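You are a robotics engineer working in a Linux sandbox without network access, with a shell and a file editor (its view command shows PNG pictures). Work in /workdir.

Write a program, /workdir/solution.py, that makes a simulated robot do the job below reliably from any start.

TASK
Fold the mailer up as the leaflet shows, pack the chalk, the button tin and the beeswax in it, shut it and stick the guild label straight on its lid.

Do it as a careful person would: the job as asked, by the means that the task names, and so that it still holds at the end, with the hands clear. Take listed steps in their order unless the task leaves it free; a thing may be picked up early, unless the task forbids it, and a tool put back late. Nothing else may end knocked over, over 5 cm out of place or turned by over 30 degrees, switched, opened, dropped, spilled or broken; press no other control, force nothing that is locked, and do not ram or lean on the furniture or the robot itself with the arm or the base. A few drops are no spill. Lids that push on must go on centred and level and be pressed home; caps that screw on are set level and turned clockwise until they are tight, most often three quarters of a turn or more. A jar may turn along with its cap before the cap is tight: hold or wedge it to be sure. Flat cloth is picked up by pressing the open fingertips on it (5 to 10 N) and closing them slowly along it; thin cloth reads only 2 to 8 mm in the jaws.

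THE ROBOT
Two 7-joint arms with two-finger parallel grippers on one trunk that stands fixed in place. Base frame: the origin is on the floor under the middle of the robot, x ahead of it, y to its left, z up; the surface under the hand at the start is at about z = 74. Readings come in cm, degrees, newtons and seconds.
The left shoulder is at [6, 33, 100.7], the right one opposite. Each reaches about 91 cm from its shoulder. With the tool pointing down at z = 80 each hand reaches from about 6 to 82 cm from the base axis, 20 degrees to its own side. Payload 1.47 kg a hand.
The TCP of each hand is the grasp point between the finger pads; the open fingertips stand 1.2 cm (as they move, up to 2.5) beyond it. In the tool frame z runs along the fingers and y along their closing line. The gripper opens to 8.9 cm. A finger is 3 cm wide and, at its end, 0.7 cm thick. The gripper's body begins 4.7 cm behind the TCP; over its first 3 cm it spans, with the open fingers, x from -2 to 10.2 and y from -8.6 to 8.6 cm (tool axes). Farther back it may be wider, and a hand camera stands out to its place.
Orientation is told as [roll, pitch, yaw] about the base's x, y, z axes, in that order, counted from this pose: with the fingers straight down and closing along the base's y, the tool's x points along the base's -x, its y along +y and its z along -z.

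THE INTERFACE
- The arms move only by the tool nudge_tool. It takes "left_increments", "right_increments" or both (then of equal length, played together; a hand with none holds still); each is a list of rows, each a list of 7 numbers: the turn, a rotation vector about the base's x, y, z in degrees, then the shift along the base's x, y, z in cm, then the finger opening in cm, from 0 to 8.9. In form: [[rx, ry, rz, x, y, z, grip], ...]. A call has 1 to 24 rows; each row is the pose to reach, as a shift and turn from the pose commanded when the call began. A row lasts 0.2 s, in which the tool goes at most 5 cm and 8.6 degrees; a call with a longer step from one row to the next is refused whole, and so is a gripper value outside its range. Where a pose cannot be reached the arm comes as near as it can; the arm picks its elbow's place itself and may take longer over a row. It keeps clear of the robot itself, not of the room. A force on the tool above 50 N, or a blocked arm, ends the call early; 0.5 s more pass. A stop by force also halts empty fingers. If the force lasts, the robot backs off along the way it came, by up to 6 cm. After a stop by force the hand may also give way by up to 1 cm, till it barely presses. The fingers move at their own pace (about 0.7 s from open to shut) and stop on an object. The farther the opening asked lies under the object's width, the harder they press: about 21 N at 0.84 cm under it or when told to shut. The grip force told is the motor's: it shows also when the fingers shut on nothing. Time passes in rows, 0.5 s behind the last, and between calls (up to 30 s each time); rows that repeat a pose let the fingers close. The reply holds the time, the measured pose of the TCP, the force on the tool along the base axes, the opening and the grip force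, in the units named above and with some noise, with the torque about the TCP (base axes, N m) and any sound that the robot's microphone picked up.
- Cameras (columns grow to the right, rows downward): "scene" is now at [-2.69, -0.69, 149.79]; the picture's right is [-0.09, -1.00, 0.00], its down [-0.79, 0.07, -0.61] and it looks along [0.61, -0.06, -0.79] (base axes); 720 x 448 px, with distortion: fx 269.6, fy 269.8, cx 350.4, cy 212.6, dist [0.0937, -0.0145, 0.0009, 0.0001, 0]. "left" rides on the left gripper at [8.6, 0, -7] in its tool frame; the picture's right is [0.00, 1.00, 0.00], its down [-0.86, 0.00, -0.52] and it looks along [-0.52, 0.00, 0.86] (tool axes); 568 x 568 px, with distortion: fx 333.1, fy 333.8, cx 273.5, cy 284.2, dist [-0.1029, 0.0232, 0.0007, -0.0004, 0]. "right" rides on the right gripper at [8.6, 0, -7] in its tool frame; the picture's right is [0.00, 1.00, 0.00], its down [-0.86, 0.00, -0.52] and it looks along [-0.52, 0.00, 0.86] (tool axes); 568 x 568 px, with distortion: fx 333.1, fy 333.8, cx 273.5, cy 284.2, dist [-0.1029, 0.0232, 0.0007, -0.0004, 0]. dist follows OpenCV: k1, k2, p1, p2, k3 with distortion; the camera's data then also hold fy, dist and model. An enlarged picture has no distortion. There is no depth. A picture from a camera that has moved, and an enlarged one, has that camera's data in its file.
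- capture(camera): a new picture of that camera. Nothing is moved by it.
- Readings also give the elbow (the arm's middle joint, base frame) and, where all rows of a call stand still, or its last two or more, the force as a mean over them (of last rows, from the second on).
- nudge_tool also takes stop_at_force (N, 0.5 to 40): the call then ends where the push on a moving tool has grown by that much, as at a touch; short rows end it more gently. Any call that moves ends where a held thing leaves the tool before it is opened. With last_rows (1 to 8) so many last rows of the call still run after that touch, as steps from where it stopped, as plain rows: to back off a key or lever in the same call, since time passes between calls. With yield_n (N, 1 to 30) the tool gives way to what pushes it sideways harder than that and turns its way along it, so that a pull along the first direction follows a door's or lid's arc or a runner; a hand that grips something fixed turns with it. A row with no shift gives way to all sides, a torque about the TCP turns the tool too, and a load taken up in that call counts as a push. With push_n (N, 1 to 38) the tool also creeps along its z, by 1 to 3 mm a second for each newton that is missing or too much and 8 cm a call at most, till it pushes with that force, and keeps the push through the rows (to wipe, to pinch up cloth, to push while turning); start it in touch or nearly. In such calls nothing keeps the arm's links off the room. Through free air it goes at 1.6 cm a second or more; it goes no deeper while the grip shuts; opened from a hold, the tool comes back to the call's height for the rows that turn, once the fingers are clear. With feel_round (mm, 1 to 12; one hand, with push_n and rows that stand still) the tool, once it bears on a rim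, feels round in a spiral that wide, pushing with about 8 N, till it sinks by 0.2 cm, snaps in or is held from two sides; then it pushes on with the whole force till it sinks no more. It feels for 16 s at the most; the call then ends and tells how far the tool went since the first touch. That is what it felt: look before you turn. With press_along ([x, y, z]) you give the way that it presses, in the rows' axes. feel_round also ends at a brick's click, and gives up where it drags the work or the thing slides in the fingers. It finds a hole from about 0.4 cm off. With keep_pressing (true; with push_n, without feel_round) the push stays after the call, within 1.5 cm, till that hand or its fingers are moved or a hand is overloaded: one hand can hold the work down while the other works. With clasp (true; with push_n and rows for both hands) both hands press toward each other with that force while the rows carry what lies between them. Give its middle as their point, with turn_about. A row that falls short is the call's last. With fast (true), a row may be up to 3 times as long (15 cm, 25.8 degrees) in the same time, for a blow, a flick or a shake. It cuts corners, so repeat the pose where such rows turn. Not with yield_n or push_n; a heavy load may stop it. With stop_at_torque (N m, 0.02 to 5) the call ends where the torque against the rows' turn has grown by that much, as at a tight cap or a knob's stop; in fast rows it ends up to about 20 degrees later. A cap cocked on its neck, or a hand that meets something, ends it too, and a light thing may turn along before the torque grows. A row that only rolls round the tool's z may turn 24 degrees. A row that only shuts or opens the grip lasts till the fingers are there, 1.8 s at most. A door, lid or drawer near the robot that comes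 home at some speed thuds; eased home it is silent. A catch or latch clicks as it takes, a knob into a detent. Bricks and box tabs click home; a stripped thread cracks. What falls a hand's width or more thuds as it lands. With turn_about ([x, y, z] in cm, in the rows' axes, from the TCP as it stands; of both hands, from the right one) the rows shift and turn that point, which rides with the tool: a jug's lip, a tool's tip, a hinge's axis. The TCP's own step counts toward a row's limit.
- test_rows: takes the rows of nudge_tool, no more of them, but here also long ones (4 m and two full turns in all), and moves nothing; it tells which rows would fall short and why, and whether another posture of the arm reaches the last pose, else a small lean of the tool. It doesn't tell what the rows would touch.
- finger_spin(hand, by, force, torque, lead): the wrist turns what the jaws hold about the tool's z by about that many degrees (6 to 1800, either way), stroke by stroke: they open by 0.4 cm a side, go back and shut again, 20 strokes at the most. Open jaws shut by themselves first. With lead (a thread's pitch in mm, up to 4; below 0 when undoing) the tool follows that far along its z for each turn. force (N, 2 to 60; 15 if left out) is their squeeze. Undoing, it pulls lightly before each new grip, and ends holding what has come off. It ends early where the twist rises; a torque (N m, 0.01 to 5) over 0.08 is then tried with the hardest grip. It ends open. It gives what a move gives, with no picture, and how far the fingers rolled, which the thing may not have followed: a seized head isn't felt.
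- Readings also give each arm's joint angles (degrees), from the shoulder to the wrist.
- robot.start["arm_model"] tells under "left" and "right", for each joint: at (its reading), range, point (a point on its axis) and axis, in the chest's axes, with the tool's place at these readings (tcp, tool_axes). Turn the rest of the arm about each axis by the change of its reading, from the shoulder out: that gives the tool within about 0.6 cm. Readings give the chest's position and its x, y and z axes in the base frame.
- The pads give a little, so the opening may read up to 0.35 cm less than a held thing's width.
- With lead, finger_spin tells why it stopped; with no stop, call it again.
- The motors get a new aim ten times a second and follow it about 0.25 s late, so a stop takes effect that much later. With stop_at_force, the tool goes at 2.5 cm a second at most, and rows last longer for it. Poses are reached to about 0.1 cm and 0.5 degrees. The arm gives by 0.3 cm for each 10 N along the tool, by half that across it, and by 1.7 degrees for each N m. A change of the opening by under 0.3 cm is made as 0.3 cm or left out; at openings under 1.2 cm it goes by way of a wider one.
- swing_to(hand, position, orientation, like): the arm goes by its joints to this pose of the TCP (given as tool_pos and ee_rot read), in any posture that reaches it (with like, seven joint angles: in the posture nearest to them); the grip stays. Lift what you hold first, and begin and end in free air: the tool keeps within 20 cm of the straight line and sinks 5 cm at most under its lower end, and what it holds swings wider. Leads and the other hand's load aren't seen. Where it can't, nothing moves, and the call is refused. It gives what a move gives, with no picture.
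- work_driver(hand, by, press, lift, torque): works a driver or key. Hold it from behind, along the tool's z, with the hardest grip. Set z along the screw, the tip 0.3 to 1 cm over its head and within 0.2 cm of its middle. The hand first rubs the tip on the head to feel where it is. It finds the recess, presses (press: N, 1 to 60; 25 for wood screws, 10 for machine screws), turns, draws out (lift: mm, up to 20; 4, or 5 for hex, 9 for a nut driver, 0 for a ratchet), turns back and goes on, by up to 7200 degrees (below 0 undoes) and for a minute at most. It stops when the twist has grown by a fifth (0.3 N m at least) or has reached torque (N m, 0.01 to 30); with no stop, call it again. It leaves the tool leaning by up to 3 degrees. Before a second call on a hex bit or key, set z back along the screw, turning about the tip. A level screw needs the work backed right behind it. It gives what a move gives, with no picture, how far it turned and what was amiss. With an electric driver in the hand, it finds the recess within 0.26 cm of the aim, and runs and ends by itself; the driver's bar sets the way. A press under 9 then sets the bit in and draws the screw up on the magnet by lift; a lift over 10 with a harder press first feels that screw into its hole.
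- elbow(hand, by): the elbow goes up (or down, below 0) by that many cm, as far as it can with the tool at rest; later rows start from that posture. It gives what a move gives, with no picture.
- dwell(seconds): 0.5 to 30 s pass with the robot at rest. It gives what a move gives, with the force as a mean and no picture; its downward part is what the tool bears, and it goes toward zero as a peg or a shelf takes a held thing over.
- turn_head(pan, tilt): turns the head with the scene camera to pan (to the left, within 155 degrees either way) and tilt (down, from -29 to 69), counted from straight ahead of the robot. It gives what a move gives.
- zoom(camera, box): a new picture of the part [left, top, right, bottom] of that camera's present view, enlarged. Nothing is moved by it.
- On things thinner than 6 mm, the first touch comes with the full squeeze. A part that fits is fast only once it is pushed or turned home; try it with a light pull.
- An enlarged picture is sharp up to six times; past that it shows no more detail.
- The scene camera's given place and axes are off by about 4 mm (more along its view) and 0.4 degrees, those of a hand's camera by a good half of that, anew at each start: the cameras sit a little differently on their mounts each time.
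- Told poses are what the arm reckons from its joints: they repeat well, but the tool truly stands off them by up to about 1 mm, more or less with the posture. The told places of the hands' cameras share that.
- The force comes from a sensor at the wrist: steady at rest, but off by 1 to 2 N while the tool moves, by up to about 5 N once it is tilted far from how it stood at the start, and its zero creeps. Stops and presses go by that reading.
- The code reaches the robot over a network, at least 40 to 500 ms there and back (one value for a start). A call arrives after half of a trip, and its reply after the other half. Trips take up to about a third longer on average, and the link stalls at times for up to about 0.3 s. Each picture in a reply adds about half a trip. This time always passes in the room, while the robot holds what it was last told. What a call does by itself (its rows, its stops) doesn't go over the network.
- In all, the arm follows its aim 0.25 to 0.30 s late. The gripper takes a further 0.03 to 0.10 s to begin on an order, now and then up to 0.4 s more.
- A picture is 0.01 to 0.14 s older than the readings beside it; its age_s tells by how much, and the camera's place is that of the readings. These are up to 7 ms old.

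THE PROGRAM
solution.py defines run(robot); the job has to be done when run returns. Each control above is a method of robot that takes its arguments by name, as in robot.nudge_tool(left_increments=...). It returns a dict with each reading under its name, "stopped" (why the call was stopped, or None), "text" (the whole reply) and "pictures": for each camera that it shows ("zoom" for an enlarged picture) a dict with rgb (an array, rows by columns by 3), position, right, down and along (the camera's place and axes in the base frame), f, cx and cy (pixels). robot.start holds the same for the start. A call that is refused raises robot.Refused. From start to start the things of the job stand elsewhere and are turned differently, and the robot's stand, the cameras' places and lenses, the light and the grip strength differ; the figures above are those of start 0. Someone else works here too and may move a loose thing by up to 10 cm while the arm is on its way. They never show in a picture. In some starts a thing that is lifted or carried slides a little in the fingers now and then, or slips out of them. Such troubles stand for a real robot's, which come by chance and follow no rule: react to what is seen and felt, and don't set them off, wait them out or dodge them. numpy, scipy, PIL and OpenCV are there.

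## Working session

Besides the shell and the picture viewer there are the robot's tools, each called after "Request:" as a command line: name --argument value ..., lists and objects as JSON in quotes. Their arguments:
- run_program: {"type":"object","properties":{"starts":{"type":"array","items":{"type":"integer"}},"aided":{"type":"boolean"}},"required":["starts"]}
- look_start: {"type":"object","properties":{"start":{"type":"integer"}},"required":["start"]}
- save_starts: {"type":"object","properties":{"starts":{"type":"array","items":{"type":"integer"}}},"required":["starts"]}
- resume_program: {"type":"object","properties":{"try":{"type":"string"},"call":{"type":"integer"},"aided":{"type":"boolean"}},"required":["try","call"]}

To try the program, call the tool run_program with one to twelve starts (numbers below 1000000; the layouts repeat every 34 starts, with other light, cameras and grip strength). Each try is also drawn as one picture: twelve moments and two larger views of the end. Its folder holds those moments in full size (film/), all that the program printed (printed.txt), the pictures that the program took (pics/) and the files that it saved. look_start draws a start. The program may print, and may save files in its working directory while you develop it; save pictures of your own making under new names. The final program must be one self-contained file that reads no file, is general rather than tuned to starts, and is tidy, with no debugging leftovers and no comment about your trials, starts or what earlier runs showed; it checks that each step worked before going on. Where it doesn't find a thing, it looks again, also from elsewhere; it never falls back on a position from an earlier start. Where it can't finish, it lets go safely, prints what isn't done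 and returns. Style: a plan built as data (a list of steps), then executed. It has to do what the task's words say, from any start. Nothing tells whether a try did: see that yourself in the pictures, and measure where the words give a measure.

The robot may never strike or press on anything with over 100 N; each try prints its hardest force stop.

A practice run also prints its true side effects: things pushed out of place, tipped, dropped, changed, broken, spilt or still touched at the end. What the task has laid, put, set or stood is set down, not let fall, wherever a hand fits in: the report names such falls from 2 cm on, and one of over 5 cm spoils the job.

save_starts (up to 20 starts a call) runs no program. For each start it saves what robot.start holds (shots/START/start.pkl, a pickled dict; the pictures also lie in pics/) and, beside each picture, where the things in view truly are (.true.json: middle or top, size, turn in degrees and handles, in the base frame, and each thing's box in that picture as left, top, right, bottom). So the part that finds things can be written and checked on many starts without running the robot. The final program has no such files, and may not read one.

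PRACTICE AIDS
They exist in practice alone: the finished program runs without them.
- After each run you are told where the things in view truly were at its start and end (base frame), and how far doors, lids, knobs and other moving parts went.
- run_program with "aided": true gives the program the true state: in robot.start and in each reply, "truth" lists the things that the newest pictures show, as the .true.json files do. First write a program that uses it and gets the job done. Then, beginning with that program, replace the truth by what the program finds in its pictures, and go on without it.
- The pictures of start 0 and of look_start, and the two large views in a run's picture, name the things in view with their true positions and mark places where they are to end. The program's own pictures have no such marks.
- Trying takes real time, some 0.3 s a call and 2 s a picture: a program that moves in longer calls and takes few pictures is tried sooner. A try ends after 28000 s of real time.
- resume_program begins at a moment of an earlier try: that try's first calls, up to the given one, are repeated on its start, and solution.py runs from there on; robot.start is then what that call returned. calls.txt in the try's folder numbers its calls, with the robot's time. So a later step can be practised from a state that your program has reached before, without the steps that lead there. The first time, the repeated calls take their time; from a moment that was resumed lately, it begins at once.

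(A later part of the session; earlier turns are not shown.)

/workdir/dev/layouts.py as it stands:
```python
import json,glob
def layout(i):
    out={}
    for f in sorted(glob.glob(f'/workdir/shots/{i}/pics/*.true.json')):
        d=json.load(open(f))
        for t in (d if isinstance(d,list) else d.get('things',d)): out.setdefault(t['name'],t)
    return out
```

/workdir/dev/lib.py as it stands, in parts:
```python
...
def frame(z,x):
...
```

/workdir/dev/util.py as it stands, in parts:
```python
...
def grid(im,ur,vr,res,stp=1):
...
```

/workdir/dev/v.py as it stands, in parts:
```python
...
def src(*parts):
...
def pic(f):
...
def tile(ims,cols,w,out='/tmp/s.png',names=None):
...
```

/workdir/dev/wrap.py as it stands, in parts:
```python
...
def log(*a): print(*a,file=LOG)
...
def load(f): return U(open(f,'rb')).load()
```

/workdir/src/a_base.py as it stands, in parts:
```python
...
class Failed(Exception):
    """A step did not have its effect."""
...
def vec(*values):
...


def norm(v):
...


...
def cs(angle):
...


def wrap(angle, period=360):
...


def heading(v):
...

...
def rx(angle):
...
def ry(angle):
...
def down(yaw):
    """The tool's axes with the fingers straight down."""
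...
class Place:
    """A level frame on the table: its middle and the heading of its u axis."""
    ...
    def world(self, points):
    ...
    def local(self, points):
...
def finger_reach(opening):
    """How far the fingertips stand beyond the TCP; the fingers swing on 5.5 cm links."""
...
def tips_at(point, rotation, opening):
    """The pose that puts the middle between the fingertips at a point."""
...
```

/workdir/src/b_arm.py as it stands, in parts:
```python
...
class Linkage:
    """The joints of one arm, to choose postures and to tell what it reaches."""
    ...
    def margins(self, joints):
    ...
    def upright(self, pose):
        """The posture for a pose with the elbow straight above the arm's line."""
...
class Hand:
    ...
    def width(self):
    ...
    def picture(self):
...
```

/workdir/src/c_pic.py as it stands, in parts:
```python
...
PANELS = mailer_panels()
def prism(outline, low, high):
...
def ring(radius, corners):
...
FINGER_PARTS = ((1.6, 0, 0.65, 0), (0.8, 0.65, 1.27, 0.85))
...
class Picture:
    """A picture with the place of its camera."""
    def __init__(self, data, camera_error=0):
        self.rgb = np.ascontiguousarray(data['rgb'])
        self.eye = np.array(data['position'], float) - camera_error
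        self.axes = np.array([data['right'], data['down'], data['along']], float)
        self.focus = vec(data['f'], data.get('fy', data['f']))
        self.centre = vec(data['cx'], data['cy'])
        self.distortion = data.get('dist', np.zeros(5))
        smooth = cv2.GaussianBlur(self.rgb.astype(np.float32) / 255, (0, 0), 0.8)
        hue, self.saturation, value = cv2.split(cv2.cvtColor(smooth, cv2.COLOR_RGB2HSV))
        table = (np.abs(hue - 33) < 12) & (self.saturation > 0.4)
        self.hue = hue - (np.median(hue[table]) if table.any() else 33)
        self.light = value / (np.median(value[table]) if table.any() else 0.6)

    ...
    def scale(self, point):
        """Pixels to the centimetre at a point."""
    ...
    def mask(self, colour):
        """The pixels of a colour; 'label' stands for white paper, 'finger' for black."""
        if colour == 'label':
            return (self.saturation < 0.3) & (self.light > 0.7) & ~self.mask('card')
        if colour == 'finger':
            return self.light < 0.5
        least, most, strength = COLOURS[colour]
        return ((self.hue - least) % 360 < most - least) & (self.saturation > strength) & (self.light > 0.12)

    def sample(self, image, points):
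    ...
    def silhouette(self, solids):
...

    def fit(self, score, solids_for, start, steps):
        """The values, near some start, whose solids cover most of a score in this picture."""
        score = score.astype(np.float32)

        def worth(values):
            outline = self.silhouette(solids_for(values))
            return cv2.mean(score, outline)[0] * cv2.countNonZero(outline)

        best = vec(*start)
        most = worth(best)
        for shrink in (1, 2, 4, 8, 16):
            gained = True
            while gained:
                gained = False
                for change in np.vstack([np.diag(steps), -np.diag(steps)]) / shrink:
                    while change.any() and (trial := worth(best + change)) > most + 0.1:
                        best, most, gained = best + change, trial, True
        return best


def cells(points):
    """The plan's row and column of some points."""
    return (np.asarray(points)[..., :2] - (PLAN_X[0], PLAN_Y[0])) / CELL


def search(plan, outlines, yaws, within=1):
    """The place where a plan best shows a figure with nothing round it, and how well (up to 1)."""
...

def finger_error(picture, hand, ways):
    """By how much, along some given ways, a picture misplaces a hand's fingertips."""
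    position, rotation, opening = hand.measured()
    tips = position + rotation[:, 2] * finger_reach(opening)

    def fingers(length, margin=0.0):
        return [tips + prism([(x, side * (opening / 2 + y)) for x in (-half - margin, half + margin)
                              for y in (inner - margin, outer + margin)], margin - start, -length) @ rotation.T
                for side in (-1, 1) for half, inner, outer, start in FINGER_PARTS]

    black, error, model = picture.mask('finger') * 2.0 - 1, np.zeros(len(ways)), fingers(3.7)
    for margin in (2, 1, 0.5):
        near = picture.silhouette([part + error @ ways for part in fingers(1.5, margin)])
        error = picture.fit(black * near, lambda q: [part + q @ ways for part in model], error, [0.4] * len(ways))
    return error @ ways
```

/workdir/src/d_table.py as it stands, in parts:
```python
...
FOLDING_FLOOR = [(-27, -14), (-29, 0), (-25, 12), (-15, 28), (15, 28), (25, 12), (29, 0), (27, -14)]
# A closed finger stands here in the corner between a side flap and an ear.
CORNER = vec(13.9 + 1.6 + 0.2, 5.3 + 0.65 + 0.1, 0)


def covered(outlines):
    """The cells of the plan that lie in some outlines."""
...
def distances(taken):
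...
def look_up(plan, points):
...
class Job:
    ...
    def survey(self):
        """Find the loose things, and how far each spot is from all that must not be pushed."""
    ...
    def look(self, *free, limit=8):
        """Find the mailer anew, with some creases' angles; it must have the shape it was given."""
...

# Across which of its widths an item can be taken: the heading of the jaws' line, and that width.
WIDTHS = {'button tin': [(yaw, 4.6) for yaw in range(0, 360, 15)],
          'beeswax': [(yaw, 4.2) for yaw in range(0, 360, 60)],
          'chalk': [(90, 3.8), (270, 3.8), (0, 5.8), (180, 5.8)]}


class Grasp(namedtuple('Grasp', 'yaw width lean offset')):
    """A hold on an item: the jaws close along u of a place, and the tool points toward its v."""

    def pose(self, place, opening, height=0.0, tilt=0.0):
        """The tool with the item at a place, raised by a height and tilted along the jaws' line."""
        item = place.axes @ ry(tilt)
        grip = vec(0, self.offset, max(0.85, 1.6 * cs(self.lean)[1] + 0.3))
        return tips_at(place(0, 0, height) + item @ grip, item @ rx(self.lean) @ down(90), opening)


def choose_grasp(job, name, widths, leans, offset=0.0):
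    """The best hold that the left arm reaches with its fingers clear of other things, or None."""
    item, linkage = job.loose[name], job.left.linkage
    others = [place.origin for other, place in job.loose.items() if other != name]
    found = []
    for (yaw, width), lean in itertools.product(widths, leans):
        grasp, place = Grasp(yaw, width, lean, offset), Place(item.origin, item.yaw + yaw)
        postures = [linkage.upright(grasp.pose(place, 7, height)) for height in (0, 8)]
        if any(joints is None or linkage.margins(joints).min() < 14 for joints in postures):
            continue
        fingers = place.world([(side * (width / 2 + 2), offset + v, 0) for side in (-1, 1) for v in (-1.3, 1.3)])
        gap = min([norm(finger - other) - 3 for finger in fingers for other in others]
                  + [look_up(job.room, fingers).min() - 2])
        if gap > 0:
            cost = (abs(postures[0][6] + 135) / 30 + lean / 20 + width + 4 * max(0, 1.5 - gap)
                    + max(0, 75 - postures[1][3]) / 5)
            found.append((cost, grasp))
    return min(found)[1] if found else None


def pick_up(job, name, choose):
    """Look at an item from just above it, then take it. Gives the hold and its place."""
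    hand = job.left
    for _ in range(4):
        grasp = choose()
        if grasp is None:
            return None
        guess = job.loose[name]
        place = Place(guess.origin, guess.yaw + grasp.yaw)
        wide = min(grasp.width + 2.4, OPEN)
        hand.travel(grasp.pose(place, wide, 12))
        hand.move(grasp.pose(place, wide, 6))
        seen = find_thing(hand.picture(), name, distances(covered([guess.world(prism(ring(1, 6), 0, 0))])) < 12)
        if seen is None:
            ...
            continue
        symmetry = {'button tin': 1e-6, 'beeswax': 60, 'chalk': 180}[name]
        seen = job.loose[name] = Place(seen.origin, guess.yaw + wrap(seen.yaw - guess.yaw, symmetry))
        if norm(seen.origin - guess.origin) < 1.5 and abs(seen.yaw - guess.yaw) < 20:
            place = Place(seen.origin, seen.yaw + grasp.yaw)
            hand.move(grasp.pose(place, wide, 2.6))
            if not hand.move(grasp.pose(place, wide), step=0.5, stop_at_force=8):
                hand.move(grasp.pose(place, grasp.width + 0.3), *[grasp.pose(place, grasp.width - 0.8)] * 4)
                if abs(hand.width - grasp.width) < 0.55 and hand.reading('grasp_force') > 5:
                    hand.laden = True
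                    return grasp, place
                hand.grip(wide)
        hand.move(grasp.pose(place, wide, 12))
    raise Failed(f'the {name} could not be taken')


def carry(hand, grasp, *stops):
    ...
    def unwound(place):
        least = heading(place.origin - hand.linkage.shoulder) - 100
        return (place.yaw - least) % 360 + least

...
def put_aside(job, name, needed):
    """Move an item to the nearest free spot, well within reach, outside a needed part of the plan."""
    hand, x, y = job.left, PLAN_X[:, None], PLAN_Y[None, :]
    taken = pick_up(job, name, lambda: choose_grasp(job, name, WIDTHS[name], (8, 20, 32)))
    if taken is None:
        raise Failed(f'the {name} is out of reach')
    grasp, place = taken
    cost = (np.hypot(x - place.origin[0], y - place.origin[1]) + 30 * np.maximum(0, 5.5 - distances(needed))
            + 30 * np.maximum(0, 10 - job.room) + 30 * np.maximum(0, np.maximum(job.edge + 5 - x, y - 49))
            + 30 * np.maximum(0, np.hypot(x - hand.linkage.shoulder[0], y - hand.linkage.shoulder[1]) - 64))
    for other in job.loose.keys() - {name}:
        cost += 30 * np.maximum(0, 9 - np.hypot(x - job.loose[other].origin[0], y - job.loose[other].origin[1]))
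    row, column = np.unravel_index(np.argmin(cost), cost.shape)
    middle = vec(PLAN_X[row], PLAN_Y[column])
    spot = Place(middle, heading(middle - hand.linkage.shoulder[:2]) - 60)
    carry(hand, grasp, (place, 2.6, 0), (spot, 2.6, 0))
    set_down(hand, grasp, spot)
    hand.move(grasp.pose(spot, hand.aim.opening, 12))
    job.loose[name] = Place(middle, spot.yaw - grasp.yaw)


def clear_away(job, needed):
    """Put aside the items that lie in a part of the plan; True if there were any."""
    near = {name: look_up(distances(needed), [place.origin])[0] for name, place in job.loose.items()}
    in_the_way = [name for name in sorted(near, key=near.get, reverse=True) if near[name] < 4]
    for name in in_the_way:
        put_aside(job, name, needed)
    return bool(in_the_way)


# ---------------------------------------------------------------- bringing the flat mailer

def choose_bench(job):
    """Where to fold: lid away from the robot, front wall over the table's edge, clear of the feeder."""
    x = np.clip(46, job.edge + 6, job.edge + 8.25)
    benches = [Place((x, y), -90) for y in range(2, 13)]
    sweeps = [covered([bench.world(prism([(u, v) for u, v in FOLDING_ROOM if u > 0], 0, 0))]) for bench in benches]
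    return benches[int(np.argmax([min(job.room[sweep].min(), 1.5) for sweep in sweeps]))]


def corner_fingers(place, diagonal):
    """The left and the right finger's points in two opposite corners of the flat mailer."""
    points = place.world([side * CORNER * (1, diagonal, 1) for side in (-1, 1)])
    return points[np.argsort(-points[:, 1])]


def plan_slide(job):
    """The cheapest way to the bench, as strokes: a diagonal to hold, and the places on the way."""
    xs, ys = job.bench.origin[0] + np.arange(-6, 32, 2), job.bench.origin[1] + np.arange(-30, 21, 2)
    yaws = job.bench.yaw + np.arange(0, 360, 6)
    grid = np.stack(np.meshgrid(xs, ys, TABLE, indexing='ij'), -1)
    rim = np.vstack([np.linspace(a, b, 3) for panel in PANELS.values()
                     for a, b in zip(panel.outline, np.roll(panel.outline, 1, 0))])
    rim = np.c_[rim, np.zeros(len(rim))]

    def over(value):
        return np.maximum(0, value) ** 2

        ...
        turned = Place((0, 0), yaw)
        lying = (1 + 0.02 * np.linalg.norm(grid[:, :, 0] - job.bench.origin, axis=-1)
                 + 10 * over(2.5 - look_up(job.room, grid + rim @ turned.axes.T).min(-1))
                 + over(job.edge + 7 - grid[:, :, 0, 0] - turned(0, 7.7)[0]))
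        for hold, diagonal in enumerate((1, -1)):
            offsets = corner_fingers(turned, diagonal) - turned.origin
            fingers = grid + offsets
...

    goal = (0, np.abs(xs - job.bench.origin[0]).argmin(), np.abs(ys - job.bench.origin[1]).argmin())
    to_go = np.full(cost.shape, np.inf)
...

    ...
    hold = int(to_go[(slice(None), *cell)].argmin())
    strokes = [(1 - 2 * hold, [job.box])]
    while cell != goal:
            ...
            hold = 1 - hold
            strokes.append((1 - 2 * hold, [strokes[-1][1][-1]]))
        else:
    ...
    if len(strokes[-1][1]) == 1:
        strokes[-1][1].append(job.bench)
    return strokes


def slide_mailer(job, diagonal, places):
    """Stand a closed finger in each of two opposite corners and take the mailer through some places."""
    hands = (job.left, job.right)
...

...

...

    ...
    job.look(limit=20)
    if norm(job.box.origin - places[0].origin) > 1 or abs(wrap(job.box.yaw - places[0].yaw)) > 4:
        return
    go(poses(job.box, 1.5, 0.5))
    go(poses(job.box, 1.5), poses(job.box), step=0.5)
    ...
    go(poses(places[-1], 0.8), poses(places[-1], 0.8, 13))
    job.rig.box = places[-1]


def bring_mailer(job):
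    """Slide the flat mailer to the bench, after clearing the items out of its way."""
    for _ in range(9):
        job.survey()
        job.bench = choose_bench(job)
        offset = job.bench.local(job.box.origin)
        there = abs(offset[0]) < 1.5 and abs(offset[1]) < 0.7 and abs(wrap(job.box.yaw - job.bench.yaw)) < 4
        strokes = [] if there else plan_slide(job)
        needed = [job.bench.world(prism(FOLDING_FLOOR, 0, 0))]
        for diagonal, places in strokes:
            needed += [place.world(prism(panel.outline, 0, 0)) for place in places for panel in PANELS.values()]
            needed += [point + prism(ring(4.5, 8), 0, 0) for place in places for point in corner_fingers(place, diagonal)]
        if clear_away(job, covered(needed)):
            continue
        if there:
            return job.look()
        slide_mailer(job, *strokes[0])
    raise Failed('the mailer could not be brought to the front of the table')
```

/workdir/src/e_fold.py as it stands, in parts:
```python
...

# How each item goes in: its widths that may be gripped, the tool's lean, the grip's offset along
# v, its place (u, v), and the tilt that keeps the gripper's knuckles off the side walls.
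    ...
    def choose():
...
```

View /tmp/s.png

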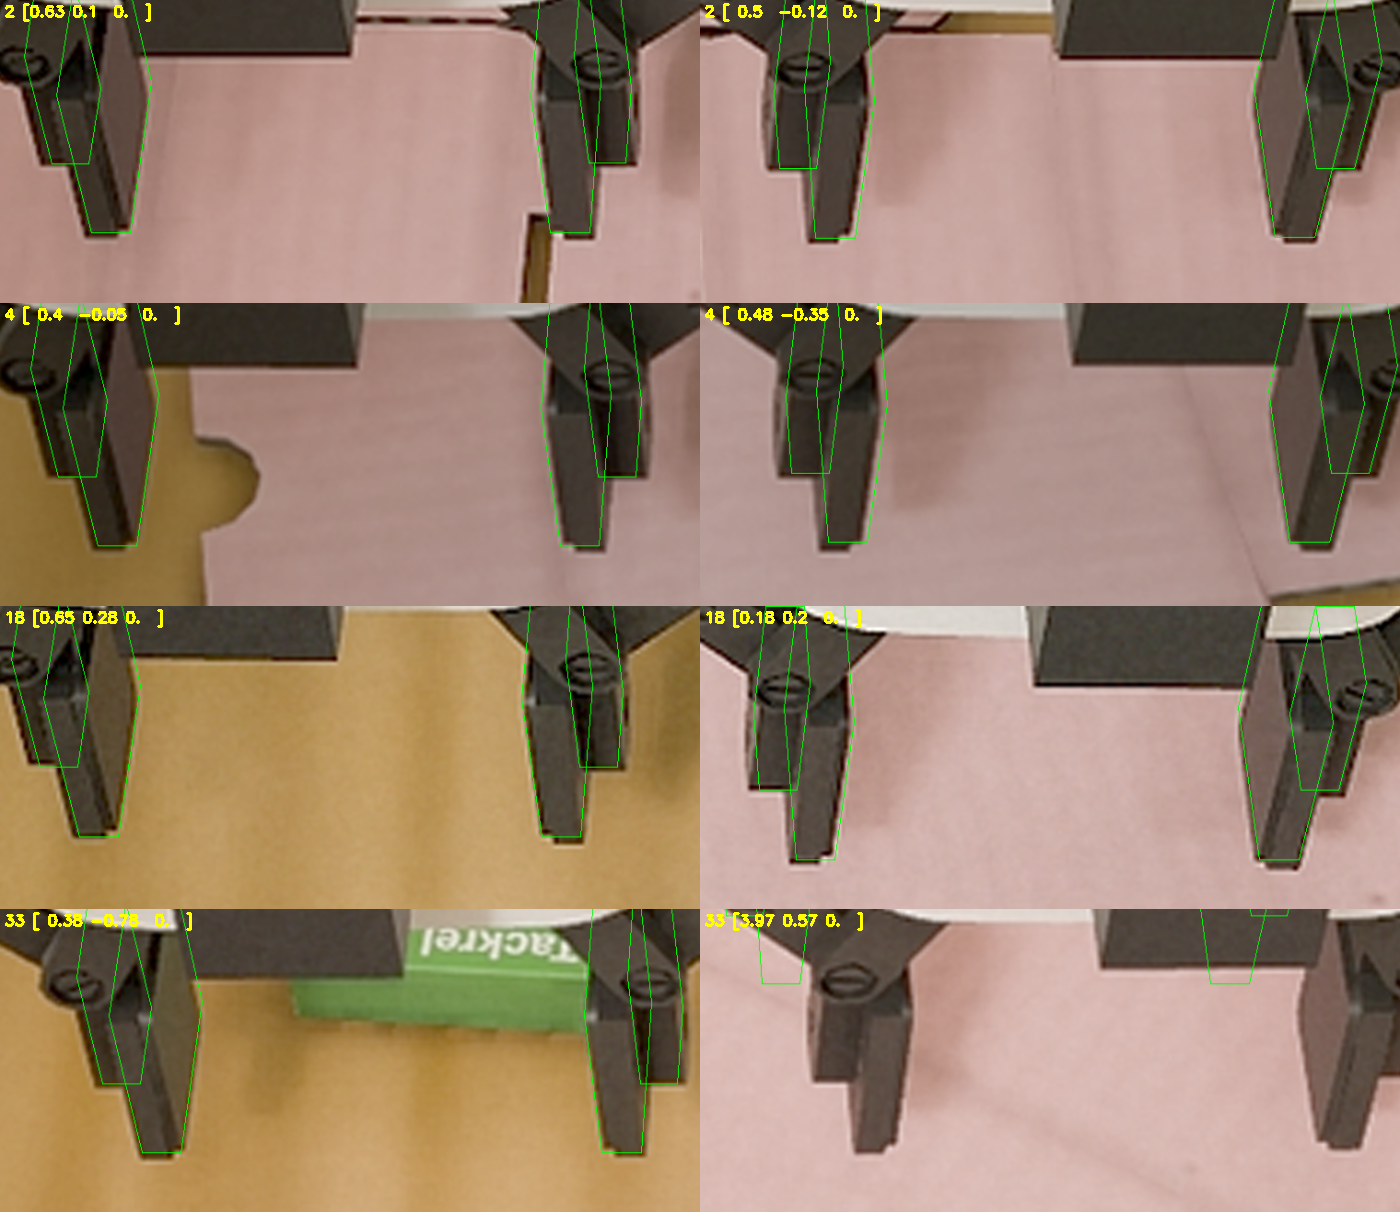

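```bash
cd /workdir; python3 - <<'E'
s=open('src/c_pic.py').read()
a=s.index('    def fit(self, score'); b=s.index('def cells(')
s=s[:a]+'''    def cover(self, score, solids):
        """The sum of a score over what some solids cover."""
        outline = self.silhouette(solids)
        return cv2.mean(score, outline)[0] * cv2.countNonZero(outline)

    def fit(self, score, solids_for, start, steps):
        """The values, near some start, whose solids cover most of a score in this picture."""
        best, score = vec(*start), score.astype(np.float32)
        most = self.cover(score, solids_for(best))
        for shrink in (1, 2, 4, 8, 16):
            gained = True
            while gained:
                gained = False
                for change in np.vstack([np.diag(steps), -np.diag(steps)]) / shrink:
                    while change.any() and (trial := self.cover(score, solids_for(best + change))) > most + 0.1:
                        best, most, gained = best + change, trial, True
        return best


'''+s[b:]
a=s.index('def finger_error')
s=s[:a]+'''def finger_error(picture, hand, ways):
    """By how much, along some given ways, a picture misplaces a hand's fingertips."""
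    position, rotation, opening = hand.measured()
    tips = position + rotation[:, 2] * finger_reach(opening)
    parts = [tips + prism([(x, side * (opening / 2 + 0.07 + y)) for x in (-half, half) for y in (inner, outer)],
                          -start, -2.5) @ rotation.T for side in (-1, 1) for half, inner, outer, start in FINGER_PARTS]

    def fingers(error):
        return [part + error @ ways for part in parts]

    # Summed over a figure, these tell how much lighter it gets across the figure's outline.
    coarse, fine = [100 * ndimage.gaussian_laplace(np.log(picture.light + 0.3), picture.scale(tips) * blur)
                    for blur in (0.2, 0.06)]
    guesses = [np.r_[pair, np.zeros(len(ways) - 2)] for pair in itertools.product(np.arange(-1.5, 1.6, 0.25), repeat=2)]
    error = max(guesses, key=lambda guess: picture.cover(coarse, fingers(guess)))
    for edges in (coarse, fine):
        error = picture.fit(edges, fingers, error, [0.2] * len(ways))
    return error @ ways


'''
s=s.replace("""        table = (np.abs(hue - 33) < 12) & (self.saturation > 0.4)
""","""        table = (np.abs(hue - 33) < 12) & (self.saturation > 0.4) & (value > 0.4 * np.median(value))
""")
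s=s.replace("""'label' stands for white paper, 'finger' for black.""","""'label' stands for white paper.""").replace("""        if colour == 'finger':
            return self.light < 0.5
""","")
open('src/c_pic.py','w').write(s)
E
cat > /tmp/a.py <<'E'
import sys; sys.path.insert(0,'/workdir/dev')
import v,glob,cv2,numpy as np,time
S=v.src('a','b','c'); globals().update(S)
ims=[];names=[]
class H:
    def __init__(s,y): s.p=tips_at((51.95,y,77.94),down(180),7)
    def measured(s): return s.p
import re
for s in (2,4,18,33):
    fs=[f for f in sorted(glob.glob(f'/workdir/runs/065_start{s}/p01[1-5]_*.pkl'))]
    L=open(f'/workdir/runs/065_start{s}/log.txt').read(); m=re.search(r'calibrate:\d+ +l\(-([\d.]+),([\d.]+),([\d.]+)\).* r\(([\d.]+),-([\d.]+),([\d.]+)\)',L); g=[float(x) for x in m.groups()]
    hs=[H(0),H(0)]; hs[0].p=tips_at((g[0],g[1],74+g[2]),down(180),7); hs[1].p=tips_at((g[3],-g[4],74+g[5]),down(180),7)
    p=v.pic(fs[1]); t=time.time(); E=[finger_error(p,h,np.eye(3)[:2]) for h in hs]; old=[np.array([float(x) for x in l.split()]) for l in re.findall(r'fingers \[(.*)\]',L)]
    res=np.array([[float(x) for x in l.split()] for l in re.findall(r'see mailer: err \[(.*?)\]',L)])[-3:].mean(0)
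    print(s,np.round(E,2).tolist(),'needed',((old[0]+old[1])[:2]/2+res).round(2),round(time.time()-t,1))
    for h,f,o in zip(hs,fs[2:],old[2:]):
        p=v.pic(f); print('    hand',finger_error(p,h,p.axes).round(2),o)
E
python3 /tmp/a.py
```

```text
2 [[0.62, 0.11, 0.0], [0.4, -0.05, 0.0]] needed [0.21 0.1 ] 0.8
    hand [-0.02 -0.06  0.36] [ 0.04 -0.03  0.41]
    hand [0.17 0.2  0.61] [0.22 0.2  0.8 ]
4 [[0.25, 0.04, 0.0], [0.21, -0.28, 0.0]] needed [0.06 0.01] 0.8
    hand [-0.32 -0.06  0.35] [-0.19 -0.05  0.55]
    hand [-0.25 -0.04 -0.01] [-0.07  0.05  0.27]
18 [[0.51, 0.39, 0.0], [-0.01, 0.34, 0.0]] needed [0.28 0.46] 0.7
    hand [-0.44 -0.04 -0.19] [-0.3  -0.03 -0.02]
    hand [-0.07 -0.06  0.29] [ 0.81 -0.11  3.68]
33 [[0.31, -0.69, 0.0], [0.31, -0.75, 0.0]] needed [ 0.32 -0.78] 0.7
    hand [-0.33  0.06  0.08] [-0.22  0.05  0.22]
    hand [-0.11  0.04  0.27] [-6.07  0.1   1.57]
```

```bash
cd /workdir; python3 - <<'E'
import sys; sys.path.insert(0,'dev')
from layouts import layout
import numpy as np
for i in range(34):
    T=layout(i); print(i,*[f"{n[:5]}({T[n]['centre'][0]:.0f},{T[n]['centre'][1]:.0f},{T[n]['yaw']:.0f})r{np.hypot(T[n]['centre'][0]-6,T[n]['centre'][1]-33):.0f}" for n in ('mailer','chalk','button tin','beeswax','guild label')], T.get('leaflet',{}).get('centre',''))
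E
```

```text
0 maile(56,-10,-36)r66 chalk(67,31,-11)r61 butto(47,19,77)r43 beesw(52,32,145)r46 guild(62,-38,-72)r90 
1 maile(56,-10,-126)r66 chalk(75,16,89)r71 butto(57,23,-39)r52 beesw(82,11,-165)r79 guild(57,-38,-94)r87 
2 maile(53,2,-90)r56 chalk(75,26,-118)r69 butto(60,41,105)r54 beesw(65,22,-157)r60 guild(55,-40,-74)r88 
3 maile(54,-2,-83)r59 chalk(51,29,144)r46 butto(70,24,91)r65 beesw(74,17,115)r70 guild(64,-31,-118)r86 
4 maile(57,5,-171)r58 chalk(49,29,46)r43 butto(54,44,-42)r49 beesw(59,33,-21)r53 guild(53,-34,-89)r82 
5 maile(60,-5,125)r66 chalk(64,30,-117)r58 butto(77,28,-173)r71 beesw(51,29,-10)r46 guild(59,-38,-91)r89 
6 maile(52,-0,-60)r57 chalk(86,20,-52)r81 butto(50,29,21)r44 beesw(75,37,156)r70 guild(56,-36,-99)r85 
7 maile(53,4,-105)r56 chalk(80,17,-109)r76 butto(69,18,-33)r65 beesw(48,26,-2)r43 guild(63,-42,-83)r94 
8 maile(58,7,-128)r58 chalk(66,45,58)r61 butto(74,35,160)r68 beesw(52,28,-158)r46 guild(64,-27,-126)r83 
9 maile(58,2,43)r61 chalk(66,34,-136)r60 butto(70,26,88)r65 beesw(80,31,-25)r75 guild(72,-34,-107)r93 
10 maile(61,-6,8)r67 chalk(73,30,137)r67 butto(47,31,-63)r41 beesw(47,22,-3)r42 guild(54,-42,-87)r89 
11 maile(47,-10,-100)r59 chalk(78,-2,161)r80 butto(51,22,-158)r47 beesw(69,18,22)r65 guild(71,-35,-108)r94 
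12 maile(57,-1,-97)r61 chalk(78,15,148)r74 butto(74,23,103)r69 beesw(56,33,159)r50 guild(61,-35,-83)r87 
13 maile(61,5,-175)r62 chalk(72,30,78)r66 butto(47,29,171)r41 beesw(61,27,-159)r55 guild(67,-30,-80)r88 
14 maile(53,9,-96)r52 chalk(62,39,-49)r56 butto(77,30,76)r71 beesw(82,21,-107)r77 guild(51,-30,-96)r77 
15 maile(61,-3,64)r66 chalk(62,43,154)r57 butto(59,22,15)r54 beesw(79,30,-98)r73 guild(60,-34,-91)r87 
16 maile(60,10,-156)r59 chalk(65,35,61)r59 butto(57,32,-175)r51 beesw(77,32,-33)r71 guild(61,-36,-95)r88 
17 maile(57,6,-83)r58 chalk(68,37,54)r62 butto(67,27,-62)r61 beesw(83,27,-179)r78 guild(55,-39,-55)r87 
18 maile(71,-10,99)r78 chalk(59,31,11)r53 butto(77,24,-171)r72 beesw(66,22,141)r61 guild(58,-39,-98)r89 
19 maile(54,-12,-127)r66 chalk(58,26,59)r52 butto(54,38,-87)r48 beesw(50,9,-74)r50 guild(72,-40,-88)r98 
20 maile(55,-9,-122)r65 chalk(77,14,-66)r74 butto(54,22,90)r50 beesw(64,16,41)r61 guild(53,-43,-87)r90 
21 maile(56,4,-121)r58 chalk(80,24,-58)r74 butto(51,26,-24)r45 beesw(50,34,-37)r44 guild(60,-31,-101)r84 
22 maile(54,5,-156)r56 chalk(52,28,68)r46 butto(75,31,-140)r69 beesw(55,41,-173)r50 guild(57,-38,-91)r87 
23 maile(57,7,-105)r58 chalk(74,31,18)r68 butto(58,36,93)r52 beesw(74,23,108)r69 guild(56,-36,-121)r85 
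24 maile(68,-5,132)r73 chalk(77,39,65)r72 butto(64,36,-145)r58 beesw(57,22,171)r53 guild(78,-39,-82)r102 
25 maile(55,2,-78)r58 chalk(65,43,-146)r60 butto(44,19,22)r41 beesw(46,36,23)r41 guild(65,-28,-85)r85 
26 maile(62,4,178)r63 chalk(72,23,8)r67 butto(43,16,-67)r41 beesw(49,34,-47)r43 guild(71,-29,-92)r90 
27 maile(61,-8,-110)r68 chalk(53,30,120)r47 butto(55,16,-129)r52 beesw(72,18,-111)r67 guild(66,-43,-66)r97 
28 maile(53,-6,29)r61 chalk(56,25,130)r50 butto(44,36,169)r38 beesw(73,23,17)r68 guild(53,-39,-118)r86 
29 maile(48,6,-91)r50 chalk(75,30,65)r69 butto(49,36,16)r43 beesw(61,28,2)r56 guild(72,-35,-52)r95 
30 maile(53,-3,-55)r59 chalk(73,24,-20)r68 butto(49,30,-97)r43 beesw(58,39,-108)r52 guild(64,-34,-68)r89 
31 maile(57,-5,-118)r64 chalk(66,29,102)r60 butto(55,31,92)r49 beesw(78,12,39)r75 guild(57,-34,-54)r84 
32 maile(51,-5,-112)r59 chalk(53,36,-64)r47 butto(44,23,135)r40 beesw(74,27,-96)r69 guild(63,-33,-67)r87 
33 maile(65,-16,57)r77 chalk(58,13,86)r56 butto(49,29,-52)r43 beesw(70,13,34)r67 guild(48,-47,-112)r90 
```

```bash
cd /workdir; python3 - <<'E'
s=open('src/d_table.py').read()
a=s.index("# Across which of its widths"); b=s.index("def pick_up(")
s=s[:a]+'''# Across which of its widths an item can be taken: the heading of the jaws' line, and that width.
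WIDTHS = {'button tin': [(yaw, 4.6) for yaw in range(0, 360, 15)],
          'beeswax': [(yaw, 4.2) for yaw in range(30, 360, 60)],
          'chalk': [(90, 3.8), (270, 3.8), (0, 5.8), (180, 5.8)]}


class Grasp(namedtuple('Grasp', 'yaw width lean offset spin')):
    """A hold on an item: the jaws close along u of a place, and the tool points toward its v."""

    def pose(self, place, opening, height=0.0, tilt=0.0):
        """The tool with the item at a place, raised by a height and tilted along the jaws' line."""
        item = place.axes @ ry(tilt)
        grip = vec(0, self.offset, max(0.85, 1.6 * cs(self.lean)[1] + 0.3))
        return tips_at(place(0, 0, height) + item @ grip, item @ rx(self.lean) @ down(90 + self.spin), opening)


def moving_grasps(name):
    """Holds with the camera on the far side, which reach farthest."""
    return [Grasp(yaw, width, lean, 0, 180) for yaw, width in WIDTHS[name] for lean in (8, 20, 32, 44)]


def packing_grasps(name):
    """Holds with the camera on the near side, which fit in front of the open lid."""
    if name == 'chalk':
        return [Grasp(yaw, width, 8, -1.4, 0) for yaw, width in WIDTHS[name][:2]]
    return [Grasp(yaw, width, 20, 0, 0) for yaw, width in WIDTHS[name]]


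def choose_grasp(job, name, grasps):
    """The best of some holds that the left arm reaches clear of other things, or None."""
    item, linkage = job.loose[name], job.left.linkage
    others = [place.origin for other, place in job.loose.items() if other != name]
    found = []
    for grasp in grasps:
        place = Place(item.origin, item.yaw + grasp.yaw)
        outward = wrap(place.yaw + 90 - heading(item.origin - linkage.shoulder) + grasp.spin / 2 - 90) + 90 - grasp.spin / 2
        if not (abs(outward) < 100 if grasp.spin else 0 < outward < 220):
            continue
        postures = [linkage.upright(grasp.pose(place, 7, height)) for height in (0, 12)]
        if any(joints is None or linkage.margins(joints).min() < 12 for joints in postures):
            continue
        fingers = place.world([(side * (grasp.width / 2 + 2), grasp.offset + v, 0) for side in (-1, 1) for v in (-1.3, 1.3)])
        gap = min([norm(finger - other) - 3 for finger in fingers for other in others]
                  + [look_up(job.room, fingers).min() - 2])
        position, rotation, _ = grasp.pose(place, 7)
        nearness = 17 + job.bench.local(position + np.array(HAND_BULK) @ rotation.T)[:, 0].max()
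        if gap > 0 and (grasp.spin or nearness < 0):
            found.append((abs(outward - (0 if grasp.spin else 45)) / 30 + grasp.lean / 20 + grasp.width
                          + 4 * max(0, 1.5 - gap) + max(0, 75 - postures[1][3]) / 5
                          + bool(job.creases) * max(0, nearness), grasp))
    return min(found)[1] if found else None


'''+s[b:]
s=s.replace("""        outward = wrap(place.yaw + 90 - heading(item.origin - linkage.shoulder) + grasp.spin / 2 - 90) + 90 - grasp.spin / 2
        if not (abs(outward) < 100 if grasp.spin else 0 < outward < 220):
""","""        outward = (place.yaw + 190 - heading(item.origin - linkage.shoulder)) % 360 - 100
        if not (outward < 100 if grasp.spin else 0 < outward < 220):
""")
s=s.replace("def pick_up(job, name, choose):","def pick_up(job, name, grasps):").replace("        grasp = choose()\n","        grasp = choose_grasp(job, name, grasps)\n")
s=s.replace("if abs(hand.width - grasp.width) < 0.55 and","if abs(hand.width - grasp.width) < 0.7 and")
s=s.replace("least = heading(place.origin - hand.linkage.shoulder) - 100","least = heading(place.origin - hand.linkage.shoulder) - 100 - grasp.spin")
s=s.replace("taken = pick_up(job, name, lambda: choose_grasp(job, name, WIDTHS[name], (8, 20, 32)))","taken = pick_up(job, name, moving_grasps(name))")
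s=s.replace("""hand.linkage.shoulder[1]) - 64))
""","""hand.linkage.shoulder[1]) - 63)
            + 30 * np.maximum(0, job.bench.origin[1] + 27 - y))
""")
s=s.replace("""    spot = Place(middle, heading(middle - hand.linkage.shoulder[:2]) - 60)
""","""    spot = Place(middle, heading(middle - hand.linkage.shoulder[:2]) - (40 if grasp.width < 5 else 130))
""")
a=s.index("def clear_away"); b=s.index("# ---------------------------------------------------------------- bringing")
s=s[:a]+'''def clear_away(job, needed):
    """Put aside the items that lie in a part of the plan or could not be packed; True if any did."""
    near = {name: look_up(distances(needed), [place.origin])[0] for name, place in job.loose.items()}
    badly_placed = [name for name in sorted(near, key=lambda name: -job.loose[name].origin[1])
                    if near[name] < 4 or choose_grasp(job, name, packing_grasps(name)) is None]
    for name in badly_placed:
        put_aside(job, name, needed)
    return bool(badly_placed)


'''+s[b:]

# sliding
s=s.replace('''def corner_fingers(place, diagonal):
    """The left and the right finger's points in two opposite corners of the flat mailer."""
    points = place.world([side * CORNER * (1, diagonal, 1) for side in (-1, 1)])
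''','''def corner_fingers(place, corners):
    """The left and the right finger's points in two corners of the flat mailer."""
    points = place.world(CORNER * np.c_[(-1, 1), corners, (0, 0)])
''')
s=s.replace('''CORNER = vec(13.9 + 1.6 + 0.2, 5.3 + 0.65 + 0.1, 0)
''','''CORNER = vec(13.9 + 1.6 + 0.1, 5.3 + 0.65 + 0.1, 0)

# Pairs of such corners, by their sides along v: the two diagonals, and those behind the flaps.
DIAGONALS = ((-1, 1), (1, -1))
BEHIND = (1, 1)

# The camera, the knuckles and the wrist, in the tool's frame.
HAND_BULK = ((10, 0, -8), (0, -5, -5), (0, 5, -5), (0, 0, -20))
''')
s=s.replace('''    """The cheapest way to the bench, as strokes: a diagonal to hold, and the places on the way."""
    xs, ys = job.bench.origin[0] + np.arange(-6, 32, 2), job.bench.origin[1] + np.arange(-30, 21, 2)
''','''    """The cheapest way to just behind the bench, as strokes: corners to hold, and places on the way."""
    end = job.bench(0, 3)
    xs, ys = end[0] + np.arange(-10, 30, 2), end[1] + np.arange(-30, 21, 2)
''')
s=s.replace("np.linalg.norm(grid[:, :, 0] - job.bench.origin, axis=-1)","np.linalg.norm(grid[:, :, 0] - end, axis=-1)")
s=s.replace("""        for hold, diagonal in enumerate((1, -1)):
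            offsets = corner_fingers(turned, diagonal) - turned.origin""","""        for hold, corners in enumerate(DIAGONALS):
            offsets = corner_fingers(turned, corners) - turned.origin""")
s=s.replace("np.abs(xs - job.bench.origin[0]).argmin(), np.abs(ys - job.bench.origin[1]).argmin())","np.abs(xs - end[0]).argmin(), np.abs(ys - end[1]).argmin())")
s=s.replace("strokes = [(1 - 2 * hold, [job.box])]","strokes = [(DIAGONALS[hold], [job.box])]").replace("strokes.append((1 - 2 * hold, [","strokes.append((DIAGONALS[hold], [").replace("strokes[-1][1].append(job.bench)","strokes[-1][1].append(Place(end, job.bench.yaw))")
s=s.replace('''def slide_mailer(job, diagonal, places):
    """Stand a closed finger in each of two opposite corners and take the mailer through some places."""''','''def slide_mailer(job, corners, places):
    """Stand a closed finger in each of two corners and take the mailer through some places.

    False if the mailer was no longer at the first of them.
    """''').replace("corner_fingers(place, diagonal)","corner_fingers(place, corners)")
s=s.replace("""places[0].yaw)) > 4:
        return
""","""places[0].yaw)) > 4:
        return False
""").replace("""    job.rig.box = places[-1]
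""","""    job.rig.box = places[-1]
    return True
""")
a=s.index("def bring_mailer")
s=s[:a]+'''def bring_mailer(job):
    """Slide the flat mailer to the bench, after clearing the items out of its way."""
    for _ in range(12):
        job.survey()
        job.bench = choose_bench(job)
        u, v, _ = job.bench.local(job.box.origin)
        if abs(u) < 2.2 and 1.5 < v < 6 and abs(wrap(job.box.yaw - job.bench.yaw)) < 8:
            job.bench = Place(job.bench(u, 0), job.bench.yaw)
            strokes = [(BEHIND, [job.box, job.bench])]
        else:
            strokes = plan_slide(job)
        needed = [job.bench.world(prism(FOLDING_FLOOR, 0, 0))]
        for corners, places in strokes:
            needed += [place.world(prism(panel.outline, 0, 0)) for place in places for panel in PANELS.values()]
            needed += [point + prism(ring(4.5, 8), 0, 0) for place in places for point in corner_fingers(place, corners)]
        if not clear_away(job, covered(needed)) and slide_mailer(job, *strokes[0]) and strokes[0][0] == BEHIND:
            job.look()
            if abs(job.bench.local(job.box.origin)[1]) < 0.8:
                return
    raise Failed('the mailer could not be brought to the front of the table')


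'''
s=s.replace("min(job.room[sweep].min(), 1.5)","min(job.room[sweep].min(), 3)")
open('src/d_table.py','w').write(s)

s=open('src/e_fold.py').read()
a=s.index("# How each item goes in"); b=s.index("    if taken is None:\n        raise Failed(f'there is no hold")
s=s[:a]+'''# Where each item goes (u, v), and the tilt that keeps the gripper's knuckles off the side walls.
PACKING = {'button tin': (-4.7, 1.6, 15), 'beeswax': (4.9, 1.6, -15), 'chalk': (0, -0.4, 0)}


def pack(job, name):
    hand, box = job.left, job.box
    u, v, tilt = PACKING[name]

    def over(u, v, turn=0):
        return Place(box(u, v), box.yaw + turn)

    taken = pick_up(job, name, packing_grasps(name))
    if taken is None:
        put_aside(job, name, covered([box.world(prism(FOLDING_FLOOR, 0, 0))]))
        taken = pick_up(job, name, packing_grasps(name))
'''+s[b:]
open('src/e_fold.py','w').write(s)

s=open('dev/dry').read()
s=s.replace("; sl(job,d,places)\n","; return sl(job,d,places)\n")
s=s.replace("low(h[0]+'feeder',(round(float(np.linalg.norm(np.maximum(d,0),axis=1).min()),1),))","d=np.linalg.norm(np.maximum(d,0),axis=1); low(h[0]+'feeder',(round(float(d.min()),1),str(N[d.argmin()])))")
open('dev/dry','w').write(s)
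E
(timeout 550 dev/dry "range(0,34,2)" 0 2 > /tmp/dryA.txt 2>&1 &) ; timeout 550 dev/dry "range(1,34,2)" 0 2 > /tmp/dryB.txt 2>&1; sleep 8; cat /tmp/dryA.txt /tmp/dryB.txt | grep -v "slide (1, 1)" | sed 's/button //; s/\. / /g; s/\.\]/]/g' | awk '/^  park/{printf "%s", $0; next} /^  slide/{printf " |%s", $0; next} {printf "\n%s",$0}' | sed 's/  park / P:/g; s/  slide / S/g' | cut -c1-250
```

```text
1 bench [49  9] t 61 calls 36 P:tin [57 23] > [66 38] P:chalk [75 16] > [58 42]
   FAILED bring the flat mailer to the front of the table: the beeswax is out of reach
3 bench [46  4] t 120 calls 70 P:chalk [51 29] > [54 36] P:tin [70 24] > [68 31] P:beeswax [74 17] > [68 40] | S(-1, 1) 54,-2,-83 > 49,2,-90 > 49,4,-90
5 bench [49  7] t 149 calls 83 P:chalk [64 30] > [67 35] P:beeswax [51 29] > [55 40] P:tin [77 28] > [68 44] | S(1, -1) 60,-5,125 > 58,3,156 > 58,1,-180 | S(-1, 1) 58,1,-180 > 52,7,-132 > 52,7,-90
7 bench [46  2] t 62 calls 37 P:beeswax [48 26] > [52 35] P:tin [69 18] > [68 29]
   FAILED bring the flat mailer to the front of the table: the chalk is out of reach
9 bench [49  2] t 112 calls 58 P:tin [70 26] > [68 43] | S(-1, 1) 58,2,43 > 60,6,18 > 58,0,0 | S(1, -1) 58,0,0 > 52,2,-48 > 52,2,-90
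11 bench [46  2] t 61 calls 35 P:tin [51 22] > [55 34] P:beeswax [69 18] > [68 29]
   FAILED bring the flat mailer to the front of the table: the chalk is out of reach
13 bench [46  6] t 125 calls 71 P:chalk [72 30] > [69 33] P:tin [47 29] > [50 40] P:beeswax [61 27] > [60 36] | S(-1, 1) 61,5,-175 > 49,6,-138 > 49,6,-90
15 bench [46  7] t 115 calls 59 P:tin [59 22] > [68 36] | S(-1, 1) 61,-3,64 > 51,7,30 > 55,1,0 | S(1, -1) 55,1,0 > 49,7,-48 > 49,7,-90
17 bench [46  8] t 102 calls 59 P:beeswax [83 27] > [68 46] P:tin [67 27] > [60 39] | S(-1, 1) 57,6,-83 > 53,8,-90 > 49,8,-90
19 bench [46  2] t 103 calls 59 P:chalk [58 26] > [62 32] P:beeswax [50  9] > [44 36] | S(-1, 1) 54,-12,-127 > 49,-4,-114 > 49,2,-90
21 bench [46 10] t 129 calls 72 P:beeswax [50 34] > [54 42] P:tin [51 26] > [63 38] P:chalk [80 24] > [68 46] | S(-1, 1) 56,4,-121 > 49,10,-108 > 49,10,-90
23 bench [49  8] t 101 calls 57 P:tin [58 36] > [60 40] P:beeswax [74 23] > [68 38] | S(-1, 1) 57,7,-105 > 52,8,-102 > 52,8,-90
25 bench [46 10] t 104 calls 59 P:beeswax [46 36] > [49 44] P:tin [44 19] > [57 48] | S(1, -1) 55,2,-78 > 49,8,-72 > 49,10,-90
27 bench [49  2] t 124 calls 71 P:chalk [53 30] > [55 35] P:beeswax [72 18] > [68 29] P:tin [55 16] > [64 37] | S(-1, 1) 61,-8,-110 > 54,-2,-108 > 52,2,-90
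29 bench [46  2] t 106 calls 61 P:chalk [75 30] > [69 33] P:beeswax [61 28] > [60 32] | S(-1, 1) 48,6,-91 > 49,4,-90 > 49,2,-90
31 bench [46 12] t 63 calls 36 P:tin [55 31] > [60 42] P:chalk [66 29] > [69 39]
   FAILED bring the flat mailer to the front of the table: the beeswax is out of reach
33 bench [46  2] t 157 calls 83 P:tin [49 29] > [50 36] P:beeswax [70 13] > [69 32] P:chalk [58 13] > [60 35] | S(-1, 1) 65,-16,57 > 53,-4,30 > 55,0,0 | S(1, -1) 55,0,0 > 49,2,-48 > 49,2,-90
```

```bash
cd /workdir; sleep 20; cat /tmp/dryA.txt | grep -v "slide (1, 1)" | sed 's/button //; s/\. / /g; s/\.\]/]/g' | awk '/^  park/{printf "%s", $0; next} /^  slide/{printf " |%s", $0; next} {printf "\n%s",$0}' | sed 's/  park / P:/g; s/  slide / S/g' | cut -c1-250; cat > /tmp/a.py <<'E'
import sys,pickle; sys.path.insert(0,'/workdir/dev')
import v,numpy as np
S=v.src(''); globals().update(S)
st=pickle.load(open('/workdir/shots/1/start.pkl','rb')); L=Linkage(st['arm_model']['left'],vec(0,0,100.71)); print(L.low,L.high,L.shoulder)
for r in (70,75,79,82,85):
  for off in (0,30):
    o=[]
    for lean in (8,20,32,44):
        az=-15; c=L.shoulder[:2]+r*vec(*cs(az)); pl=Place(c,az-90+off); g=Grasp(0,4,lean,0,180)
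        ps=[L.upright(g.pose(pl,7,h)) for h in (0,12)]
        o.append([None if p is None else (int(L.margins(p).argmin()+1),round(L.margins(p).min())) for p in ps])
    print(r,off,o)
E
python3 /tmp/a.py
```

```text
0 bench [46  4] t 104 calls 59 P:beeswax [52 32] > [54 36] P:tin [47 19] > [44 38] | S(1, -1) 56,-10,-36 > 49,0,-66 > 49,4,-90
   go:359 rfeeder(0.0, 'palm')
2 bench [46  7] t 105 calls 60 P:chalk [75 26] > [69 34] P:beeswax [65 22] > [50 40] | S(-1, 1) 53,2,-90 > 49,5,-90 > 49,7,-90
4 bench [46 12] t 108 calls 60 P:beeswax [59 33] > [63 40] P:chalk [49 29] > [45 46] | S(-1, 1) 57,5,-171 > 49,12,-132 > 49,12,-90
6 bench [46  9] t 43 calls 24 P:tin [50 29] > [55 41]
   FAILED bring the flat mailer to the front of the table: the chalk is out of reach
8 bench [46  8] t 86 calls 47 P:beeswax [52 28] > [56 40] | S(-1, 1) 58,7,-128 > 49,8,-114 > 49,8,-90
10 bench [46  4] t 148 calls 82 P:tin [47 31] > [49 38] P:chalk [73 30] > [69 34] P:beeswax [47 22] > [58 37] | S(-1, 1) 61,-6,8 > 57,-2,0 > 55,0,0 | S(1, -1) 55,0,0 > 49,4,-48 > 49,4,-90
12 bench [49 10] t 125 calls 72 P:beeswax [56 33] > [60 42] P:tin [74 23] > [68 37] P:chalk [78 15] > [68 46] | S(-1, 1) 57,-1,-97 > 52,4,-96 > 52,10,-90
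14 bench [46  2] t 88 calls 48 P:beeswax [82 21] > [68 29] | S(-1, 1) 53,9,-96 > 49,6,-90 > 49,2,-90
16 bench [46  5] t 86 calls 46 P:tin [57 32] > [56 37] | S(-1, 1) 60,10,-156 > 49,5,-120 > 49,5,-90
18 bench [49  6] t 155 calls 83 P:chalk [59 31] > [58 39] P:tin [77 24] > [68 36] P:beeswax [66 22] > [66 45] | S(-1, 1) 71,-10,99 > 56,6,48 > 58,2,0 | S(1, -1) 58,2,0 > 52,6,-48 > 52,6,-90
20 bench [46  4] t 60 calls 35 P:tin [54 22] > [60 34] P:beeswax [64 16] > [69 31]
   FAILED bring the flat mailer to the front of the table: the chalk is out of reach
22 bench [46  7] t 87 calls 47 P:chalk [52 28] > [62 36] | S(-1, 1) 54,5,-156 > 49,7,-120 > 49,7,-90
24 bench [49  2] t 114 calls 59 P:beeswax [57 22] > [55 35] | S(1, -1) 68,-5,132 > 58,2,150 > 58,0,-180 | S(-1, 1) 58,0,-180 > 52,2,-132 > 52,2,-90
26 bench [46  3] t 127 calls 72 P:beeswax [49 34] > [50 36] P:chalk [72 23] > [68 30] P:tin [43 16] > [60 34] | S(-1, 1) 62,4,178 > 49,3,-138 > 49,3,-90
28 bench [46  6] t 148 calls 82 P:tin [44 36] > [44 40] P:chalk [56 25] > [56 38] P:beeswax [73 23] > [69 34] | S(-1, 1) 53,-6,29 > 55,0,12 > 55,0,0 | S(1, -1) 55,0,0 > 49,6,-48 > 49,6,-90
30 bench [46  6] t 103 calls 58 P:tin [49 30] > [49 40] P:chalk [73 24] > [69 33] | S(1, -1) 53,-3,-55 > 49,2,-72 > 49,6,-90
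32 bench [46  8] t 326 calls 202 P:chalk [53 36] > [55 40] P:beeswax [74 27] > [68 35] P:tin [44 23] > [44 42] P:beeswax [68 35] > [68 35]
   FAILED bring the flat mailer to the front of the table: the mailer could not be brought to the front of the table
[-175. -116. -175.   -3. -175.  -95. -175.] [175. 118. 175. 181. 175. 178. 175.] [  6.    33.   100.71]
70 0 [[(2, 65), (4, 71)], [(2, 72), (2, 83)], [(2, 74), (4, 78)], [(5, 20), (4, 70)]]
70 30 [[(2, 64), (4, 69)], [(2, 70), (2, 81)], [(2, 73), (4, 85)], [(2, 56), (4, 80)]]
75 0 [[(4, 47), (4, 33)], [(2, 62), (2, 72)], [(2, 66), (2, 79)], [(2, 63), (2, 81)]]
75 30 [[(4, 42), None], [(2, 59), (4, 67)], [(2, 64), (2, 76)], [None, (2, 79)]]
79 0 [[None, None], [(2, 51), (4, 51)], [(2, 58), (2, 71)], [(2, 59), (2, 74)]]
79 30 [[None, None], [(4, 44), (4, 37)], [(2, 55), (2, 66)], [None, (2, 71)]]
82 0 [[None, None], [None, None], [(2, 51), (4, 62)], [(2, 53), (2, 68)]]
82 30 [[None, None], [None, None], [(2, 45), (4, 48)], [None, (2, 64)]]
85 0 [[None, None], [None, None], [(4, 31), (4, 36)], [(2, 46), (2, 60)]]
85 30 [[None, None], [None, None], [None, None], [(2, 39), (4, 49)]]
```

```bash
cd /workdir; ls shots/1/pics; cat > /tmp/a.py <<'E'
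import sys,pickle; sys.path.insert(0,'/workdir/dev')
import v,numpy as np,cv2
S=v.src(''); globals().update(S)
ims=[]
for i in (1,6,7,11,20,31):
    st=pickle.load(open(f'/workdir/shots/{i}/start.pkl','rb')); p=Picture(st['pictures']['scene'])
    X,Y=np.meshgrid(np.arange(100,35,-.15),np.arange(50,-40,-.15),indexing='ij'); g=np.dstack([X,Y,X*0+74])
    im=np.dstack([p.sample(p.rgb[...,c],g) for c in range(3)]).astype(np.uint8).copy()
    for x in range(40,100,10): cv2.line(im,(0,int((100-x)/.15)),(600,int((100-x)/.15)),(255,255,255),1); cv2.putText(im,str(x),(0,int((100-x)/.15)),0,.5,(255,255,255))
    for y in range(-30,50,10): cv2.line(im,(int((50-y)/.15),0),(int((50-y)/.15),440),(255,255,255),1); cv2.putText(im,str(y),(int((50-y)/.15),425),0,.5,(255,255,255))
    ims.append(im)
v.tile(ims,3,480,names=[1,6,7,11,20,31])
E
python3 /tmp/a.py
```

```text
000_left.json
000_left.png
000_left.true.json
000_right.json
000_right.png
000_right.true.json
000_scene.json
000_scene.png
000_scene.true.json
```

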